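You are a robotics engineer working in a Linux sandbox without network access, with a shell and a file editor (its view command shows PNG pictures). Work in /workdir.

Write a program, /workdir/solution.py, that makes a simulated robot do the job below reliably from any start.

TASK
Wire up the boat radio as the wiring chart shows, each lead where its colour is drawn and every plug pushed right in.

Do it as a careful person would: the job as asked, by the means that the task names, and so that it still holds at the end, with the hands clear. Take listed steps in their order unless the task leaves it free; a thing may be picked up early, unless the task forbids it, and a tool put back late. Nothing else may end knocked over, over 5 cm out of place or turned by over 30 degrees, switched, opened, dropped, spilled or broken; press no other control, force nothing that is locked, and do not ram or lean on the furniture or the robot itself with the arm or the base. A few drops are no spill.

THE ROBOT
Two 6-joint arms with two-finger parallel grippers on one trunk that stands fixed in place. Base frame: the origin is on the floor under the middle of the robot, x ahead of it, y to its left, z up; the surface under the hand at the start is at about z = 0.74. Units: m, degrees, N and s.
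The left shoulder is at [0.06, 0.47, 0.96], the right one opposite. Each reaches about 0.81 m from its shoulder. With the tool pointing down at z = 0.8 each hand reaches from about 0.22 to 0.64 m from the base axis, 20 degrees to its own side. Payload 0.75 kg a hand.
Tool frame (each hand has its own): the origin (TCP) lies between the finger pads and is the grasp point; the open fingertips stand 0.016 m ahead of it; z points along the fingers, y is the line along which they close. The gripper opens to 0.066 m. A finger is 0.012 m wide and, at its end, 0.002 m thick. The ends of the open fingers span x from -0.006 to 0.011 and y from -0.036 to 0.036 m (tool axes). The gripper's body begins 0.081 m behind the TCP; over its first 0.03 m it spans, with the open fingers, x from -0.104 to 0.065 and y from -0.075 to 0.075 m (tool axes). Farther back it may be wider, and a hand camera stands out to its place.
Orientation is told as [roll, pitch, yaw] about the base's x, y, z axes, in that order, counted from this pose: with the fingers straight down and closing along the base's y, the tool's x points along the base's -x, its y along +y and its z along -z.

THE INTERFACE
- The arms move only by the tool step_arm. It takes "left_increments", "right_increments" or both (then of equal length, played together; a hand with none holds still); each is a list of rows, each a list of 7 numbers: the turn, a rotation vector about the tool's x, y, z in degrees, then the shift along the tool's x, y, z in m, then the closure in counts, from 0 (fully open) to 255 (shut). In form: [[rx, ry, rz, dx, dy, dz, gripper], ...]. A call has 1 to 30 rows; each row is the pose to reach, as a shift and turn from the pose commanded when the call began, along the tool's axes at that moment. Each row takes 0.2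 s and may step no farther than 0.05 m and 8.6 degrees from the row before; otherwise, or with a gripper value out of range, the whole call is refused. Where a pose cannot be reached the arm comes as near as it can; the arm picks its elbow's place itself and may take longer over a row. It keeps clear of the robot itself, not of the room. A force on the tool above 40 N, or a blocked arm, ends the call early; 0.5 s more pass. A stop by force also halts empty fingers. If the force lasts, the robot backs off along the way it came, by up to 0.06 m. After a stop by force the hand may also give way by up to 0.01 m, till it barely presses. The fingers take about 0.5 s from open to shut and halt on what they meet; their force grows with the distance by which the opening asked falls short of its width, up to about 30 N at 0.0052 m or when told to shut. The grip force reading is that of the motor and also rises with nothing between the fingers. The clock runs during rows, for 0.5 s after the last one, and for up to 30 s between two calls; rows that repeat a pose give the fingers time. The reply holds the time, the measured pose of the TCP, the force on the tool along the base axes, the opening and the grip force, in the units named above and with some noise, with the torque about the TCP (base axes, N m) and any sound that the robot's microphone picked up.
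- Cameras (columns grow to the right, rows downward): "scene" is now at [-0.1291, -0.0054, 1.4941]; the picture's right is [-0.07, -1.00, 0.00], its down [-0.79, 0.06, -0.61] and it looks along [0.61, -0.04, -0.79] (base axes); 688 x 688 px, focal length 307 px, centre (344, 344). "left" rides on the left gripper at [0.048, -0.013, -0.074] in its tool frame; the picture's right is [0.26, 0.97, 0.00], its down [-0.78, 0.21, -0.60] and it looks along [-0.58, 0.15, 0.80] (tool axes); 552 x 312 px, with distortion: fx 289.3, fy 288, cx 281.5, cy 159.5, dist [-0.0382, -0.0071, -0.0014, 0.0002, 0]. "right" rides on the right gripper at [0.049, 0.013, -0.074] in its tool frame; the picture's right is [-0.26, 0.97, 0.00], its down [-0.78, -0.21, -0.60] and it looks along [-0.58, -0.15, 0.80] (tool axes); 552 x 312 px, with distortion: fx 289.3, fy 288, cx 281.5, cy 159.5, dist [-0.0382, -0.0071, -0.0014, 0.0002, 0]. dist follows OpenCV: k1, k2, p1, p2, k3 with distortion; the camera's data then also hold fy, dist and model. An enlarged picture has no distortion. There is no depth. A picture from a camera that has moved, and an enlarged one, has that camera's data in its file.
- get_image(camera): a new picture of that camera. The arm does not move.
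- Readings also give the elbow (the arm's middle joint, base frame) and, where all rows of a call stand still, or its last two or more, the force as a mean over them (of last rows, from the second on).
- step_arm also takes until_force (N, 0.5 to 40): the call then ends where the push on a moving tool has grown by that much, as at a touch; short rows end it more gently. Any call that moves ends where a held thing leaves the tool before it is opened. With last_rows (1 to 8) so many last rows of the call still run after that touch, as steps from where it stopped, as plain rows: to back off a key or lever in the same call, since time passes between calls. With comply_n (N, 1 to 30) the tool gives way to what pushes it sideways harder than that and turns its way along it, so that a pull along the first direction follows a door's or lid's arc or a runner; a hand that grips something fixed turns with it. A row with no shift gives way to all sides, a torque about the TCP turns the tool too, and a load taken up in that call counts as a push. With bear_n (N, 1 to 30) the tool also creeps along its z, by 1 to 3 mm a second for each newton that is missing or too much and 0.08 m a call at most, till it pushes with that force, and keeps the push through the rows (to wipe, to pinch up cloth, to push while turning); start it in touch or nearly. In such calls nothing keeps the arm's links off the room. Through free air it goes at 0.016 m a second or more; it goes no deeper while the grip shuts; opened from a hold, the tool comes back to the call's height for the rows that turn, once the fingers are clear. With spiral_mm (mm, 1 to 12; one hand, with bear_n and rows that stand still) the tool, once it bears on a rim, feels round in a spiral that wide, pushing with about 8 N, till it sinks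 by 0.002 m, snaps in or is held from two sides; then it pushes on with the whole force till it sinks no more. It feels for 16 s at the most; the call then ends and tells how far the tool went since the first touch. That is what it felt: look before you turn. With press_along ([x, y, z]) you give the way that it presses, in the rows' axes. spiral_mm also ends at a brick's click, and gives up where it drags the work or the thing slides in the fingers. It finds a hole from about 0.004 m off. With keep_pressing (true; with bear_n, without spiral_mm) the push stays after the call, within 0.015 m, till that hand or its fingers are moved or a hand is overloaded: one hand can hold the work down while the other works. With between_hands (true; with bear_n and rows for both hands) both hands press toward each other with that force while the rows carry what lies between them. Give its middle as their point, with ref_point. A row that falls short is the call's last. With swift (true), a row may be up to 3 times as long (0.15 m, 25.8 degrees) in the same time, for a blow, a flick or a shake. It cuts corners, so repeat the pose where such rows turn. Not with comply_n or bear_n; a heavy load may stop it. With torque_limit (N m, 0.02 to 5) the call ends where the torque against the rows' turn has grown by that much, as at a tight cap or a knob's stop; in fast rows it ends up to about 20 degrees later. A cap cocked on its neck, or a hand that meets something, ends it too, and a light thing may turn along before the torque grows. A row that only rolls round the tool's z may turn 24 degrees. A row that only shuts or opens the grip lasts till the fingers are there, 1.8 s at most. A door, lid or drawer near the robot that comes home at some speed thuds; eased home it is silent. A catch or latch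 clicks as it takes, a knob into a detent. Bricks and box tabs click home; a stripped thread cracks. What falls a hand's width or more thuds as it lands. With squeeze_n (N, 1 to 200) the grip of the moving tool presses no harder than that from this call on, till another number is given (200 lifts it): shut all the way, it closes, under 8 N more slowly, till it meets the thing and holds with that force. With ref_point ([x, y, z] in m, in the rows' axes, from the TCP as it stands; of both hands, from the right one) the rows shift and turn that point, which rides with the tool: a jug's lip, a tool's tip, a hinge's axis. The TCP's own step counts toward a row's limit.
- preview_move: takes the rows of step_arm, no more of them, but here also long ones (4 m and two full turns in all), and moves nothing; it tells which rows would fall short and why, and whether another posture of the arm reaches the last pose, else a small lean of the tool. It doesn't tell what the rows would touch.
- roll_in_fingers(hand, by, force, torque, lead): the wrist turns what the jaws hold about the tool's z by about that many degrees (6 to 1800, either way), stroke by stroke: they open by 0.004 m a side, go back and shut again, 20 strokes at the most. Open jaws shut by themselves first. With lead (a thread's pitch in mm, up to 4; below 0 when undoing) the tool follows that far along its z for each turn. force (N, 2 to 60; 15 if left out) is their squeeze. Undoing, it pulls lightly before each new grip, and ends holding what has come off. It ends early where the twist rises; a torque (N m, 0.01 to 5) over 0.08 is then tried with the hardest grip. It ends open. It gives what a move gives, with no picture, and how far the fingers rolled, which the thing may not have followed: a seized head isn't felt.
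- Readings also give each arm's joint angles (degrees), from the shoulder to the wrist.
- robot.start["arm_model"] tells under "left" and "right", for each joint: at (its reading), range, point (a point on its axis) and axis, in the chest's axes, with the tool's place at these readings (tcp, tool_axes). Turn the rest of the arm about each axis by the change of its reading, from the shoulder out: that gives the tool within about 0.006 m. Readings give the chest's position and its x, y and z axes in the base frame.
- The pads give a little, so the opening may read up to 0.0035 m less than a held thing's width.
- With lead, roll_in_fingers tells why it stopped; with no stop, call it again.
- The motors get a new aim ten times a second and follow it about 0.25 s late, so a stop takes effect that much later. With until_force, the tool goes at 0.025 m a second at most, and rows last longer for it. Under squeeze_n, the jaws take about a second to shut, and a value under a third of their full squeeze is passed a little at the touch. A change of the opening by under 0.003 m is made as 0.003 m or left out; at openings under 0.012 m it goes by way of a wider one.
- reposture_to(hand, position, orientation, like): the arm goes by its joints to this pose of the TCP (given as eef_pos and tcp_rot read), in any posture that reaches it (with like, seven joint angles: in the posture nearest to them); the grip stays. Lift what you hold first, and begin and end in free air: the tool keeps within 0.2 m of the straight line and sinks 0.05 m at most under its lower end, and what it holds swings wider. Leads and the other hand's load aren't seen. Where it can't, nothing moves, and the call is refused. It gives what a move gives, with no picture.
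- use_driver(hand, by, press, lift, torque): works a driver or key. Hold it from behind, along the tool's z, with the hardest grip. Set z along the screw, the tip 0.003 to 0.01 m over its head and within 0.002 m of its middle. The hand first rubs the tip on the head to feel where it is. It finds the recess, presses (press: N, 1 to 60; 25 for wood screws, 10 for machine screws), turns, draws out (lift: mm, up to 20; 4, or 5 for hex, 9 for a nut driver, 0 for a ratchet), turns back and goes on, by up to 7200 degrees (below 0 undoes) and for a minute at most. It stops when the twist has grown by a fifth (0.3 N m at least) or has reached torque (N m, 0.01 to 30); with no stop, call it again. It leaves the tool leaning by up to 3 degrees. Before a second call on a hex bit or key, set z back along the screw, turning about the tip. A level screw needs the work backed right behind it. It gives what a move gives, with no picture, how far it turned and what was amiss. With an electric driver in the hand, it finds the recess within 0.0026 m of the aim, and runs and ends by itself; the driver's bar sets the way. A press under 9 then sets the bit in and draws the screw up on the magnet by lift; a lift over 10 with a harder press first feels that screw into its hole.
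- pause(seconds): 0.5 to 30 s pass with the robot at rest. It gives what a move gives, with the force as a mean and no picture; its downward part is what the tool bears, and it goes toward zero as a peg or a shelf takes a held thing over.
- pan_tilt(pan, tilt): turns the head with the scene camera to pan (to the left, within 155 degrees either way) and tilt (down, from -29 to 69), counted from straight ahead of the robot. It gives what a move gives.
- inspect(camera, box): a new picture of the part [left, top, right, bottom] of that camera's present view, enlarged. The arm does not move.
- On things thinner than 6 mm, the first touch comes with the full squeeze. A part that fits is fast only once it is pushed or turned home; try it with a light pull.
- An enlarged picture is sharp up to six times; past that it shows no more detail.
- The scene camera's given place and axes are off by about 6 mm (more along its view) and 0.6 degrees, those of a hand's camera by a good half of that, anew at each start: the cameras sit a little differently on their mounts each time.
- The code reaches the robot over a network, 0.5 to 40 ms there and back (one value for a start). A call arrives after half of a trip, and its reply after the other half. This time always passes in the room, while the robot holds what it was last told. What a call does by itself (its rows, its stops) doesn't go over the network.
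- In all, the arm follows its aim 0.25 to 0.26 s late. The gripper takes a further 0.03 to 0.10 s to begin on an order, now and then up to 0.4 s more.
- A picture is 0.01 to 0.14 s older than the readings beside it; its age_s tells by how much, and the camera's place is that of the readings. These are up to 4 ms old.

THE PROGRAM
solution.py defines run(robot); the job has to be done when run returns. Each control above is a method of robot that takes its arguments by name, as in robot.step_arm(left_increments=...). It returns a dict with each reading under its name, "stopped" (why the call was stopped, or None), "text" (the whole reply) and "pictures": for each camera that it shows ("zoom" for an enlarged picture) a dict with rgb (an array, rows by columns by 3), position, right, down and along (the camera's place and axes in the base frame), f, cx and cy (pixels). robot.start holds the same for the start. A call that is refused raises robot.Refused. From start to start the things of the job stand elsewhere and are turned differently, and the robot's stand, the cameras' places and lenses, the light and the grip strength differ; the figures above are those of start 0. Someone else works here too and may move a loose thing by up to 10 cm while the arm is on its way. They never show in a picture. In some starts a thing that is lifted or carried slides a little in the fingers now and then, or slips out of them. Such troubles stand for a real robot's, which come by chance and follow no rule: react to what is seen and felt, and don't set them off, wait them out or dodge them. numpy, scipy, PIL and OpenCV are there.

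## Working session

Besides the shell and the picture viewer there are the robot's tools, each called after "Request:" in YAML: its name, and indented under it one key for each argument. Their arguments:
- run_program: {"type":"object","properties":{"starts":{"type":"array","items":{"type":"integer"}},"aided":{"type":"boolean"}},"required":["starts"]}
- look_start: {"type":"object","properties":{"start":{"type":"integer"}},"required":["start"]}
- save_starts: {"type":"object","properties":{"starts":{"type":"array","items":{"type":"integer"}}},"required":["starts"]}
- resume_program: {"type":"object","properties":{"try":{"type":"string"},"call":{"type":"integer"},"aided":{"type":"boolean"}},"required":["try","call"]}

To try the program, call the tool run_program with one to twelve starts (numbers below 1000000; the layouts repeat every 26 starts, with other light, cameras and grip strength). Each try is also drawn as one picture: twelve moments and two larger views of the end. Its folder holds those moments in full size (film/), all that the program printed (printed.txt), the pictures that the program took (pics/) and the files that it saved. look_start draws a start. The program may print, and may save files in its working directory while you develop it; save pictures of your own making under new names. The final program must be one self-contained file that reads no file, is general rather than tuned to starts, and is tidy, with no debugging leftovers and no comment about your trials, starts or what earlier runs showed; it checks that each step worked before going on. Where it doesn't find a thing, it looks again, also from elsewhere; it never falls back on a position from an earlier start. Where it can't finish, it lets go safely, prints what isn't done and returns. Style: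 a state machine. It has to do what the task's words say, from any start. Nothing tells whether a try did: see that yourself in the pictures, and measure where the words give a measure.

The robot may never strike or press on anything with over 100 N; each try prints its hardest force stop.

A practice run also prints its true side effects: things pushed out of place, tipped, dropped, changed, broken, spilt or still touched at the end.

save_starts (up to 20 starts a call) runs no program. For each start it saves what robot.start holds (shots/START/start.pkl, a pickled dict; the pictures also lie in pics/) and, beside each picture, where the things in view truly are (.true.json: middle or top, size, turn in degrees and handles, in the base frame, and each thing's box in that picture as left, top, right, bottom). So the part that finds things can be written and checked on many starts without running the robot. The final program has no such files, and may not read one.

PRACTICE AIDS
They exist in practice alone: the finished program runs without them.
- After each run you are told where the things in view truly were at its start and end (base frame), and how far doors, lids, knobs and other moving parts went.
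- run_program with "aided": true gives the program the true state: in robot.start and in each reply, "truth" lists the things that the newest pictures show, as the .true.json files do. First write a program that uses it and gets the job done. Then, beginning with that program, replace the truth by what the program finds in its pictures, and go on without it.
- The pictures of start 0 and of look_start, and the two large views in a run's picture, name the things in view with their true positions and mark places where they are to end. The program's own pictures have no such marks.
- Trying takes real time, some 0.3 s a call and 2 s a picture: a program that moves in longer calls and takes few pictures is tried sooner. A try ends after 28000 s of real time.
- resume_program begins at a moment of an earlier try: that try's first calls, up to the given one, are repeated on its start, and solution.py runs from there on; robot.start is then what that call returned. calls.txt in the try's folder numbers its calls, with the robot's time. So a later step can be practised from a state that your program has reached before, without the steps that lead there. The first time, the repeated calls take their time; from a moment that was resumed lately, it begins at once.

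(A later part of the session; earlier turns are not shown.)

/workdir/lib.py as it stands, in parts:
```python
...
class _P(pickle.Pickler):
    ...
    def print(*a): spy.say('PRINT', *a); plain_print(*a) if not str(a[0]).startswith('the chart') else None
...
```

Request:
run_program:
  starts: [93627,93681,93605,93632,93659,93713,93637,93691,93615,93642,93696,93620]

```text
start 93627: the program ran to its end; ended at 1058 s after 680 calls; force stops 0; side effects: none; picture: runs/056_start93627/film.png
truly, at the start (base frame, m): yellow radio lead middle [0.3, -0.035, 0.744]; yellow radio plug middle [0.418, -0.021, 0.748], turned -107.0 degrees; yellow radio plug middle [0.391, -0.113, 0.748], turned -106.0 degrees; red radio lead middle [0.284, 0.052, 0.743]; red radio plug middle [0.402, 0.032, 0.748], turned -123.0 degrees; red radio plug middle [0.35, -0.048, 0.748], turned -123.0 degrees; green radio lead middle [0.352, 0.154, 0.743]; green radio plug middle [0.435, 0.241, 0.748], turned -67.0 degrees; green radio plug middle [0.472, 0.152, 0.748], turned -67.0 degrees; white radio lead middle [0.247, -0.364, 0.743]; white radio plug middle [0.356, -0.314, 0.748], turned -89.0 degrees; white radio plug middle [0.358, -0.41, 0.748], turned -89.0 degrees; blue radio lead middle [0.331, -0.152, 0.743]; blue radio plug middle [0.453, -0.164, 0.748], turned -121.0 degrees; blue radio plug middle [0.403, -0.246, 0.748], turned -121.0 degrees; wiring chart middle [0.755, 0.054, 0.948], turned -84.0 degrees
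truly, at the end (base frame, m): yellow radio lead middle [0.398, 0.245, 0.771]; yellow radio plug middle [0.505, 0.19, 0.78], turned -90.0 degrees; yellow radio plug middle [0.505, 0.295, 0.78], turned 90.0 degrees; red radio lead middle [0.397, 0.074, 0.76]; red radio plug middle [0.505, 0.12, 0.78], turned -90.0 degrees; red radio plug middle [0.505, 0.028, 0.78], turned -90.0 degrees; green radio lead middle [0.406, -0.124, 0.759]; green radio plug middle [0.505, -0.024, 0.78], turned -90.0 degrees; green radio plug middle [0.505, -0.225, 0.78], turned -90.0 degrees; white radio lead middle [0.414, -0.2, 0.765]; white radio plug middle [0.505, -0.076, 0.78], turned -90.0 degrees; white radio plug middle [0.505, -0.325, 0.78], turned -90.0 degrees; blue radio lead middle [0.43, -0.275, 0.767]; blue radio plug middle [0.505, -0.42, 0.78], turned 90.0 degrees; blue radio plug middle [0.505, -0.128, 0.78], turned -90.0 degrees
the chart shows, from left to right: yellow, yellow, red, red, green, white, blue, green, white, blue
done: all ten plugs are right in

start 93681: the program ran to its end; ended at 1123 s after 688 calls; force stops 0; side effects: none; picture: runs/056_start93681/film.png
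truly, at the start (base frame, m): yellow radio lead middle [0.353, -0.145, 0.743]; yellow radio plug middle [0.47, -0.118, 0.748], turned -100.0 degrees; yellow radio plug middle [0.452, -0.213, 0.748], turned -101.0 degrees; red radio lead middle [0.285, 0.147, 0.743]; red radio plug middle [0.397, 0.189, 0.748], turned -92.0 degrees; red radio plug middle [0.392, 0.093, 0.748], turned -93.0 degrees; green radio lead middle [0.273, 0.188, 0.744]; green radio plug middle [0.382, 0.236, 0.748], turned -89.0 degrees; green radio plug middle [0.384, 0.14, 0.748], turned -91.0 degrees; white radio lead middle [0.346, -0.371, 0.743]; white radio plug middle [0.465, -0.385, 0.748], turned -120.0 degrees; white radio plug middle [0.417, -0.468, 0.748], turned -120.0 degrees; blue radio lead middle [0.286, -0.209, 0.744]; blue radio plug middle [0.394, -0.157, 0.748], turned -87.0 degrees; blue radio plug middle [0.396, -0.254, 0.748], turned -87.0 degrees; wiring chart middle [0.759, 0.036, 0.948], turned -88.0 degrees
truly, at the end (base frame, m): yellow radio lead middle [0.399, 0.249, 0.771]; yellow radio plug middle [0.505, 0.19, 0.78], turned -90.0 degrees; yellow radio plug middle [0.505, 0.295, 0.78], turned 90.0 degrees; red radio lead middle [0.397, 0.073, 0.76]; red radio plug middle [0.505, 0.12, 0.78], turned -90.0 degrees; red radio plug middle [0.505, 0.028, 0.78], turned -90.0 degrees; green radio lead middle [0.407, -0.131, 0.765]; green radio plug middle [0.505, -0.225, 0.78], turned 90.0 degrees; green radio plug middle [0.505, -0.024, 0.78], turned -90.0 degrees; white radio lead middle [0.415, -0.205, 0.773]; white radio plug middle [0.505, -0.076, 0.78], turned 90.0 degrees; white radio plug middle [0.505, -0.325, 0.78], turned -90.0 degrees; blue radio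 lead middle [0.428, -0.274, 0.767]; blue radio plug middle [0.505, -0.128, 0.78], turned -90.0 degrees; blue radio plug middle [0.505, -0.42, 0.78], turned -90.0 degrees
the chart shows, from left to right: yellow, yellow, red, red, green, white, blue, green, white, blue
line_up: the white plug sits badly in the fingers
done: all ten plugs are right in

start 93605: the program ran to its end; ended at 1310 s after 778 calls; force stops 0; side effects: none; picture: runs/056_start93605/film.png
truly, at the start (base frame, m): yellow radio lead middle [0.314, 0.057, 0.743]; yellow radio plug middle [0.417, 0.117, 0.748], turned -84.0 degrees; yellow radio plug middle [0.43, 0.022, 0.748], turned -83.0 degrees; red radio lead middle [0.254, 0.143, 0.744]; red radio plug middle [0.375, 0.158, 0.748], turned -106.0 degrees; red radio plug middle [0.343, 0.066, 0.748], turned -105.0 degrees; green radio lead middle [0.345, 0.351, 0.743]; green radio plug middle [0.465, 0.348, 0.748], turned -116.0 degrees; green radio plug middle [0.423, 0.261, 0.748], turned -115.0 degrees; white radio lead middle [0.277, -0.418, 0.743]; white radio plug middle [0.338, -0.315, 0.748], turned -54.0 degrees; white radio plug middle [0.395, -0.393, 0.748], turned -54.0 degrees; blue radio lead middle [0.357, -0.327, 0.743]; blue radio plug middle [0.418, -0.224, 0.748], turned -54.0 degrees; blue radio plug middle [0.474, -0.302, 0.748], turned -54.0 degrees
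truly, at the end (base frame, m): yellow radio lead middle [0.403, 0.246, 0.776]; yellow radio plug middle [0.505, 0.19, 0.78], turned -90.0 degrees; yellow radio plug middle [0.505, 0.295, 0.78], turned 80.0 degrees; red radio lead middle [0.402, 0.077, 0.776]; red radio plug middle [0.505, 0.028, 0.78], turned -90.0 degrees; red radio plug middle [0.505, 0.12, 0.78], turned 73.0 degrees; green radio lead middle [0.406, -0.125, 0.762]; green radio plug middle [0.505, -0.225, 0.78], turned 90.0 degrees; green radio plug middle [0.505, -0.024, 0.78], turned 90.0 degrees; white radio lead middle [0.415, -0.205, 0.77]; white radio plug middle [0.505, -0.325, 0.78], turned 90.0 degrees; white radio plug middle [0.505, -0.076, 0.78], turned -90.0 degrees; blue radio lead middle [0.428, -0.274, 0.77]; blue radio plug middle [0.505, -0.128, 0.78], turned -90.0 degrees; blue radio plug middle [0.505, -0.42, 0.78], turned -90.0 degrees
the chart shows, from left to right: yellow, yellow, red, red, green, white, blue, green, white, blue
done: all ten plugs are right in

start 93632: the program ran to its end; ended at 1104 s after 689 calls; force stops 0; side effects: none; picture: runs/056_start93632/film.png
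truly, at the start (base frame, m): yellow radio lead middle [0.344, -0.065, 0.743]; yellow radio plug middle [0.458, -0.027, 0.748], turned -96.0 degrees; yellow radio plug middle [0.449, -0.123, 0.748], turned -96.0 degrees; red radio lead middle [0.329, 0.071, 0.743]; red radio plug middle [0.443, 0.106, 0.748], turned -96.0 degrees; red radio plug middle [0.432, 0.011, 0.748], turned -96.0 degrees; green radio lead middle [0.363, 0.238, 0.743]; green radio plug middle [0.48, 0.263, 0.748], turned -102.0 degrees; green radio plug middle [0.46, 0.169, 0.748], turned -102.0 degrees; white radio lead middle [0.27, -0.274, 0.743]; white radio plug middle [0.373, -0.213, 0.748], turned -83.0 degrees; white radio plug middle [0.385, -0.308, 0.748], turned -83.0 degrees; blue radio lead middle [0.244, -0.161, 0.743]; blue radio plug middle [0.31, -0.062, 0.748], turned -57.0 degrees; blue radio plug middle [0.362, -0.142, 0.748], turned -57.0 degrees
truly, at the end (base frame, m): yellow radio lead middle [0.398, 0.246, 0.771]; yellow radio plug middle [0.505, 0.19, 0.78], turned -90.0 degrees; yellow radio plug middle [0.505, 0.295, 0.78], turned 90.0 degrees; red radio lead middle [0.397, 0.074, 0.76]; red radio plug middle [0.505, 0.12, 0.78], turned -90.0 degrees; red radio plug middle [0.505, 0.028, 0.78], turned -90.0 degrees; green radio lead middle [0.407, -0.13, 0.762]; green radio plug middle [0.505, -0.024, 0.78], turned 90.0 degrees; green radio plug middle [0.505, -0.225, 0.78], turned -90.0 degrees; white radio lead middle [0.415, -0.2, 0.761]; white radio plug middle [0.505, -0.076, 0.78], turned -90.0 degrees; white radio plug middle [0.505, -0.325, 0.78], turned -90.0 degrees; blue radio lead middle [0.429, -0.274, 0.763]; blue radio plug middle [0.505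, -0.128, 0.78], turned -90.0 degrees; blue radio plug middle [0.505, -0.42, 0.78], turned -90.0 degrees
the chart shows, from left to right: yellow, yellow, red, red, green, white, blue, green, white, blue
done: all ten plugs are right in

start 93659: the program ran to its end; ended at 1222 s after 762 calls; force stops 0; side effects: none; picture: runs/056_start93659/film.png
truly, at the start (base frame, m): yellow radio lead middle [0.356, -0.044, 0.743]; yellow radio plug middle [0.463, 0.012, 0.748], turned -87.0 degrees; yellow radio plug middle [0.468, -0.083, 0.748], turned -87.0 degrees; red radio lead middle [0.302, 0.049, 0.744]; red radio plug middle [0.423, 0.058, 0.748], turned -109.0 degrees; red radio plug middle [0.388, -0.032, 0.748], turned -109.0 degrees; green radio lead middle [0.36, 0.235, 0.743]; green radio plug middle [0.443, 0.321, 0.748], turned -68.0 degrees; green radio plug middle [0.48, 0.232, 0.748], turned -68.0 degrees; white radio lead middle [0.315, -0.412, 0.743]; white radio plug middle [0.38, -0.311, 0.748], turned -56.0 degrees; white radio plug middle [0.433, -0.391, 0.748], turned -56.0 degrees; blue radio lead middle [0.343, -0.262, 0.743]; blue radio plug middle [0.427, -0.18, 0.748], turned -67.0 degrees; blue radio plug middle [0.464, -0.268, 0.748], turned -67.0 degrees
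truly, at the end (base frame, m): yellow radio lead middle [0.398, 0.242, 0.76]; yellow radio plug middle [0.505, 0.295, 0.78], turned -90.0 degrees; yellow radio plug middle [0.505, 0.19, 0.78], turned -90.0 degrees; red radio lead middle [0.4, 0.084, 0.77]; red radio plug middle [0.505, 0.028, 0.78], turned -90.0 degrees; red radio plug middle [0.505, 0.12, 0.78], turned 90.0 degrees; green radio lead middle [0.405, -0.122, 0.764]; green radio plug middle [0.505, -0.225, 0.78], turned -80.0 degrees; green radio plug middle [0.505, -0.024, 0.78], turned 90.0 degrees; white radio lead middle [0.415, -0.205, 0.777]; white radio plug middle [0.505, -0.325, 0.78], turned 90.0 degrees; white radio plug middle [0.505, -0.076, 0.78], turned -90.0 degrees; blue radio lead middle [0.43, -0.273, 0.762]; blue radio plug middle [0.505, -0.128, 0.78], turned -90.0 degrees; blue radio plug middle [0.505, -0.42, 0.78], turned -90.0 degrees
the chart shows, from left to right: yellow, yellow, red, red, green, white, blue, green, white, blue
take: the yellow plug sits badly in the fingers
done: all ten plugs are right in

start 93713: the program ran to its end; ended at 831 s after 518 calls; force stops 0; side effects: none; picture: runs/056_start93713/film.png
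truly, at the start (base frame, m): yellow radio lead middle [0.292, 0.031, 0.744]; yellow radio plug middle [0.391, 0.099, 0.748], turned -79.0 degrees; yellow radio plug middle [0.409, 0.004, 0.748], turned -79.0 degrees; red radio lead middle [0.297, -0.014, 0.743]; red radio plug middle [0.396, 0.055, 0.748], turned -79.0 degrees; red radio plug middle [0.414, -0.04, 0.748], turned -79.0 degrees; green radio lead middle [0.3, 0.225, 0.743]; green radio plug middle [0.357, 0.33, 0.748], turned -52.0 degrees; green radio plug middle [0.416, 0.253, 0.748], turned -52.0 degrees; white radio lead middle [0.277, -0.276, 0.744]; white radio plug middle [0.391, -0.307, 0.748], turned -133.0 degrees; white radio plug middle [0.33, -0.387, 0.748], turned -128.0 degrees; blue radio lead middle [0.328, -0.227, 0.743]; blue radio plug middle [0.395, -0.128, 0.748], turned -58.0 degrees; blue radio plug middle [0.446, -0.209, 0.748], turned -58.0 degrees
truly, at the end (base frame, m): yellow radio lead middle [0.398, 0.246, 0.771]; yellow radio plug middle [0.505, 0.19, 0.78], turned -90.0 degrees; yellow radio plug middle [0.505, 0.295, 0.78], turned 90.0 degrees; red radio lead middle [0.397, 0.075, 0.76]; red radio plug middle [0.505, 0.12, 0.78], turned -90.0 degrees; red radio plug middle [0.505, 0.028, 0.78], turned -90.0 degrees; green radio lead middle [0.406, -0.125, 0.765]; green radio plug middle [0.505, -0.225, 0.78], turned 90.0 degrees; green radio plug middle [0.505, -0.024, 0.78], turned -85.0 degrees; white radio lead middle [0.416, -0.204, 0.766]; white radio plug middle [0.505, -0.076, 0.78], turned 90.0 degrees; white radio plug middle [0.505, -0.325, 0.78], turned -90.0 degrees; blue radio lead middle [0.43, -0.274, 0.762]; blue radio plug middle [0.505,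 -0.128, 0.78], turned -90.0 degrees; blue radio plug middle [0.505, -0.42, 0.78], turned -90.0 degrees
the chart shows, from left to right: yellow, yellow, red, red, green, white, blue, green, white, blue
done: all ten plugs are right in

start 93637: the program ran to its end; ended at 1003 s after 615 calls; force stops 0; side effects: none; picture: runs/056_start93637/film.png
truly, at the start (base frame, m): yellow radio lead middle [0.301, -0.098, 0.743]; yellow radio plug middle [0.389, -0.018, 0.748], turned -71.0 degrees; yellow radio plug middle [0.42, -0.109, 0.748], turned -71.0 degrees; red radio lead middle [0.309, 0.079, 0.743]; red radio plug middle [0.411, 0.142, 0.748], turned -82.0 degrees; red radio plug middle [0.424, 0.047, 0.748], turned -82.0 degrees; green radio lead middle [0.295, 0.319, 0.743]; green radio plug middle [0.414, 0.33, 0.748], turned -108.0 degrees; green radio plug middle [0.384, 0.239, 0.748], turned -108.0 degrees; white radio lead middle [0.285, -0.402, 0.743]; white radio plug middle [0.354, -0.304, 0.748], turned -59.0 degrees; white radio plug middle [0.404, -0.386, 0.748], turned -59.0 degrees; blue radio lead middle [0.308, -0.237, 0.743]; blue radio plug middle [0.399, -0.159, 0.748], turned -73.0 degrees; blue radio plug middle [0.427, -0.251, 0.748], turned -73.0 degrees
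truly, at the end (base frame, m): yellow radio lead middle [0.398, 0.246, 0.771]; yellow radio plug middle [0.505, 0.19, 0.78], turned -91.0 degrees; yellow radio plug middle [0.505, 0.295, 0.78], turned 90.0 degrees; red radio lead middle [0.402, 0.074, 0.776]; red radio plug middle [0.505, 0.028, 0.78], turned -90.0 degrees; red radio plug middle [0.505, 0.12, 0.78], turned 85.0 degrees; green radio lead middle [0.406, -0.124, 0.763]; green radio plug middle [0.505, -0.225, 0.78], turned 90.0 degrees; green radio plug middle [0.505, -0.024, 0.78], turned 90.0 degrees; white radio lead middle [0.416, -0.2, 0.758]; white radio plug middle [0.505, -0.076, 0.78], turned -90.0 degrees; white radio plug middle [0.505, -0.325, 0.78], turned -90.0 degrees; blue radio lead middle [0.43, -0.274, 0.763]; blue radio plug middle [0.505, -0.128, 0.78], turned -90.0 degrees; blue radio plug middle [0.505, -0.42, 0.78], turned -90.0 degrees
the chart shows, from left to right: yellow, yellow, red, red, green, white, blue, green, white, blue
done: all ten plugs are right in

start 93691: the program ran to its end; ended at 1027 s after 642 calls; force stops 0; side effects: none; picture: runs/056_start93691/film.png
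truly, at the start (base frame, m): yellow radio lead middle [0.321, -0.044, 0.744]; yellow radio plug middle [0.422, 0.021, 0.748], turned -81.0 degrees; yellow radio plug middle [0.437, -0.074, 0.748], turned -81.0 degrees; red radio lead middle [0.361, 0.111, 0.743]; red radio plug middle [0.467, 0.167, 0.748], turned -86.0 degrees; red radio plug middle [0.474, 0.071, 0.748], turned -86.0 degrees; green radio lead middle [0.297, 0.249, 0.743]; green radio plug middle [0.365, 0.348, 0.748], turned -58.0 degrees; green radio plug middle [0.416, 0.266, 0.748], turned -58.0 degrees; white radio lead middle [0.282, -0.4, 0.743]; white radio plug middle [0.352, -0.302, 0.748], turned -59.0 degrees; white radio plug middle [0.401, -0.384, 0.748], turned -59.0 degrees; blue radio lead middle [0.343, -0.121, 0.744]; blue radio plug middle [0.462, -0.128, 0.748], turned -117.0 degrees; blue radio plug middle [0.419, -0.213, 0.748], turned -117.0 degrees
truly, at the end (base frame, m): yellow radio lead middle [0.402, 0.24, 0.777]; yellow radio plug middle [0.505, 0.295, 0.78], turned 116.0 degrees; yellow radio plug middle [0.505, 0.19, 0.78], turned 90.0 degrees; red radio lead middle [0.397, 0.076, 0.771]; red radio plug middle [0.505, 0.028, 0.78], turned -90.0 degrees; red radio plug middle [0.505, 0.12, 0.78], turned 90.0 degrees; green radio lead middle [0.406, -0.125, 0.759]; green radio plug middle [0.505, -0.024, 0.78], turned -90.0 degrees; green radio plug middle [0.505, -0.225, 0.78], turned -90.0 degrees; white radio lead middle [0.415, -0.206, 0.78]; white radio plug middle [0.505, -0.325, 0.78], turned 90.0 degrees; white radio plug middle [0.505, -0.076, 0.78], turned -90.0 degrees; blue radio lead middle [0.43, -0.275, 0.772]; blue radio plug middle [0.505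, -0.42, 0.78], turned 90.0 degrees; blue radio plug middle [0.505, -0.128, 0.78], turned -90.0 degrees
the chart shows, from left to right: yellow, yellow, red, red, green, white, blue, green, white, blue
done: all ten plugs are right in

start 93615: the program ran to its end; ended at 1076 s after 667 calls; force stops 0; side effects: none; picture: runs/056_start93615/film.png
truly, at the start (base frame, m): yellow radio lead middle [0.332, 0.007, 0.743]; yellow radio plug middle [0.451, 0.024, 0.748], turned -106.0 degrees; yellow radio plug middle [0.425, -0.068, 0.748], turned -105.0 degrees; red radio lead middle [0.312, 0.175, 0.743]; red radio plug middle [0.432, 0.163, 0.748], turned -119.0 degrees; red radio plug middle [0.385, 0.08, 0.748], turned -119.0 degrees; green radio lead middle [0.296, 0.313, 0.743]; green radio plug middle [0.405, 0.364, 0.748], turned -88.0 degrees; green radio plug middle [0.407, 0.268, 0.748], turned -88.0 degrees; white radio lead middle [0.274, -0.392, 0.743]; white radio plug middle [0.382, -0.339, 0.748], turned -88.0 degrees; white radio plug middle [0.386, -0.435, 0.748], turned -88.0 degrees; blue radio lead middle [0.335, -0.13, 0.743]; blue radio plug middle [0.453, -0.148, 0.748], turned -122.0 degrees; blue radio plug middle [0.402, -0.23, 0.748], turned -122.0 degrees
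truly, at the end (base frame, m): yellow radio lead middle [0.398, 0.243, 0.76]; yellow radio plug middle [0.505, 0.295, 0.78], turned -90.0 degrees; yellow radio plug middle [0.505, 0.19, 0.78], turned -90.0 degrees; red radio lead middle [0.398, 0.074, 0.772]; red radio plug middle [0.505, 0.028, 0.78], turned 90.0 degrees; red radio plug middle [0.505, 0.12, 0.78], turned -90.0 degrees; green radio lead middle [0.418, -0.14, 0.771]; green radio plug middle [0.505, -0.225, 0.78], turned 98.0 degrees; green radio plug middle [0.505, -0.024, 0.78], turned -90.0 degrees; white radio lead middle [0.413, -0.195, 0.78]; white radio plug middle [0.505, -0.325, 0.78], turned 90.0 degrees; white radio plug middle [0.505, -0.076, 0.78], turned -90.0 degrees; blue radio lead middle [0.431, -0.276, 0.772]; blue radio plug middle [0.505, -0.42, 0.78], turned 90.0 degrees; blue radio plug middle [0.505, -0.128, 0.78], turned -90.0 degrees
the chart shows, from left to right: yellow, yellow, red, red, green, white, blue, green, white, blue
done: all ten plugs are right in

start 93642: the program ran to its end; ended at 941 s after 589 calls; force stops 0; side effects: none; picture: runs/056_start93642/film.png
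truly, at the start (base frame, m): yellow radio lead middle [0.321, -0.013, 0.743]; yellow radio plug middle [0.441, -0.021, 0.748], turned -118.0 degrees; yellow radio plug middle [0.397, -0.106, 0.748], turned -117.0 degrees; red radio lead middle [0.3, 0.134, 0.743]; red radio plug middle [0.418, 0.155, 0.748], turned -103.0 degrees; red radio plug middle [0.396, 0.062, 0.748], turned -103.0 degrees; green radio lead middle [0.378, 0.388, 0.743]; green radio plug middle [0.495, 0.358, 0.748], turned -128.0 degrees; green radio plug middle [0.435, 0.283, 0.748], turned -128.0 degrees; white radio lead middle [0.273, -0.428, 0.743]; white radio plug middle [0.343, -0.331, 0.748], turned -60.0 degrees; white radio plug middle [0.392, -0.414, 0.748], turned -60.0 degrees; blue radio lead middle [0.291, -0.223, 0.743]; blue radio plug middle [0.4, -0.174, 0.748], turned -89.0 degrees; blue radio plug middle [0.401, -0.27, 0.748], turned -89.0 degrees
truly, at the end (base frame, m): yellow radio lead middle [0.398, 0.245, 0.771]; yellow radio plug middle [0.505, 0.19, 0.78], turned -90.0 degrees; yellow radio plug middle [0.505, 0.295, 0.78], turned 90.0 degrees; red radio lead middle [0.397, 0.072, 0.76]; red radio plug middle [0.505, 0.12, 0.78], turned -90.0 degrees; red radio plug middle [0.505, 0.028, 0.78], turned -90.0 degrees; green radio lead middle [0.406, -0.124, 0.759]; green radio plug middle [0.505, -0.024, 0.78], turned -90.0 degrees; green radio plug middle [0.505, -0.225, 0.78], turned -90.0 degrees; white radio lead middle [0.418, -0.205, 0.768]; white radio plug middle [0.505, -0.325, 0.78], turned 94.0 degrees; white radio plug middle [0.505, -0.076, 0.78], turned -90.0 degrees; blue radio lead middle [0.43, -0.274, 0.761]; blue radio plug middle [0.505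, -0.128, 0.78], turned -90.0 degrees; blue radio plug middle [0.505, -0.42, 0.78], turned -90.0 degrees
the chart shows, from left to right: yellow, yellow, red, red, green, white, blue, green, white, blue
line_up: the white plug sits badly in the fingers
done: all ten plugs are right in

start 93696: the program ran to its end; ended at 1209 s after 729 calls; force stops 0; side effects: none; picture: runs/056_start93696/film.png
truly, at the start (base frame, m): yellow radio lead middle [0.364, 0.065, 0.745]; yellow radio plug middle [0.462, 0.109, 0.748], turned -95.0 degrees; yellow radio plug middle [0.484, 0.011, 0.748], turned -97.0 degrees; red radio lead middle [0.348, 0.056, 0.745]; red radio plug middle [0.476, 0.061, 0.748], turned -107.0 degrees; red radio plug middle [0.426, -0.023, 0.748], turned -108.0 degrees; green radio lead middle [0.331, 0.161, 0.746]; green radio plug middle [0.409, 0.253, 0.748], turned -63.0 degrees; green radio plug middle [0.449, 0.166, 0.748], turned -66.0 degrees; white radio lead middle [0.305, -0.249, 0.743]; white radio plug middle [0.422, -0.222, 0.748], turned -100.0 degrees; white radio plug middle [0.404, -0.316, 0.748], turned -100.0 degrees; blue radio lead middle [0.268, -0.122, 0.743]; blue radio plug middle [0.363, -0.049, 0.748], turned -76.0 degrees; blue radio plug middle [0.386, -0.142, 0.748], turned -76.0 degrees
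truly, at the end (base frame, m): yellow radio lead middle [0.398, 0.244, 0.77]; yellow radio plug middle [0.505, 0.19, 0.78], turned -90.0 degrees; yellow radio plug middle [0.505, 0.295, 0.78], turned 90.0 degrees; red radio lead middle [0.397, 0.075, 0.764]; red radio plug middle [0.505, 0.028, 0.78], turned 90.0 degrees; red radio plug middle [0.505, 0.12, 0.78], turned 90.0 degrees; green radio lead middle [0.408, -0.134, 0.773]; green radio plug middle [0.505, -0.225, 0.78], turned 90.0 degrees; green radio plug middle [0.505, -0.024, 0.78], turned -90.0 degrees; white radio lead middle [0.416, -0.2, 0.759]; white radio plug middle [0.505, -0.076, 0.78], turned -90.0 degrees; white radio plug middle [0.505, -0.325, 0.78], turned -90.0 degrees; blue radio lead middle [0.427, -0.273, 0.769]; blue radio plug middle [0.505, -0.42, 0.78], turned 90.0 degrees; blue radio plug middle [0.505, -0.128, 0.78], turned 90.0 degrees
the chart shows, from left to right: yellow, yellow, red, red, green, white, blue, green, white, blue
done: all ten plugs are right in

start 93620: the program ran to its end; ended at 991 s after 619 calls; force stops 0; side effects: none; picture: runs/056_start93620/film.png
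truly, at the start (base frame, m): yellow radio lead middle [0.326, -0.034, 0.744]; yellow radio plug middle [0.43, 0.023, 0.748], turned -83.0 degrees; yellow radio plug middle [0.44, -0.073, 0.748], turned -86.0 degrees; red radio lead middle [0.252, -0.035, 0.743]; red radio plug middle [0.34, 0.047, 0.748], turned -70.0 degrees; red radio plug middle [0.372, -0.044, 0.748], turned -70.0 degrees; green radio lead middle [0.273, 0.212, 0.743]; green radio plug middle [0.354, 0.301, 0.748], turned -66.0 degrees; green radio plug middle [0.393, 0.213, 0.748], turned -66.0 degrees; white radio lead middle [0.319, -0.382, 0.743]; white radio plug middle [0.429, -0.334, 0.748], turned -90.0 degrees; white radio plug middle [0.429, -0.43, 0.748], turned -90.0 degrees; blue radio lead middle [0.25, -0.109, 0.746]; blue radio plug middle [0.368, -0.127, 0.748], turned -126.0 degrees; blue radio plug middle [0.316, -0.211, 0.748], turned -118.0 degrees
truly, at the end (base frame, m): yellow radio lead middle [0.403, 0.246, 0.776]; yellow radio plug middle [0.505, 0.19, 0.78], turned -90.0 degrees; yellow radio plug middle [0.505, 0.295, 0.78], turned -79.0 degrees; red radio lead middle [0.4, 0.086, 0.763]; red radio plug middle [0.505, 0.028, 0.78], turned 90.0 degrees; red radio plug middle [0.505, 0.12, 0.78], turned 90.0 degrees; green radio lead middle [0.406, -0.125, 0.759]; green radio plug middle [0.505, -0.024, 0.78], turned -90.0 degrees; green radio plug middle [0.505, -0.225, 0.78], turned -90.0 degrees; white radio lead middle [0.415, -0.2, 0.767]; white radio plug middle [0.505, -0.325, 0.78], turned 90.0 degrees; white radio plug middle [0.505, -0.076, 0.78], turned -90.0 degrees; blue radio lead middle [0.43, -0.274, 0.762]; blue radio plug middle [0.505, -0.128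, 0.78], turned -90.0 degrees; blue radio plug middle [0.505, -0.42, 0.78], turned -90.0 degrees
the chart shows, from left to right: yellow, yellow, red, red, green, white, blue, green, white, blue
done: all ten plugs are right in
```

```bash
cd /workdir && md5sum solution.py runs/054_start91095/solution.py runs/056_start93620/solution.py && grep -nE 'open\(|pickle|imwrite|imread|truth|dev_run|Spy|trial|TODO' solution.py; python3 -c "import solution; print(solution.run)"; tail -n 3 solution.py; cat runs/05[46]_start*/printed.txt | grep -v 'chart shows' | sed -E 's/(yellow|red|white|green|blue)/X/' | sort | uniq -c
```

```text
ea7649d8073a0e4b1e59d3117980569c  solution.py
ea7649d8073a0e4b1e59d3117980569c  runs/054_start91095/solution.py
ea7649d8073a0e4b1e59d3117980569c  runs/056_start93620/solution.py
<function run at 0x7f0655321760>

def run(robot):
    Job(robot).run()
     24 done: all ten plugs are right in
      5 line_up: the X plug sits badly in the fingers
      1 take: the X plug is not in the fingers (they are 0.0038 m apart)
      1 take: the X plug sits badly in the fingers
      1 take: the right arm was stopped: a pose is out of reach
```

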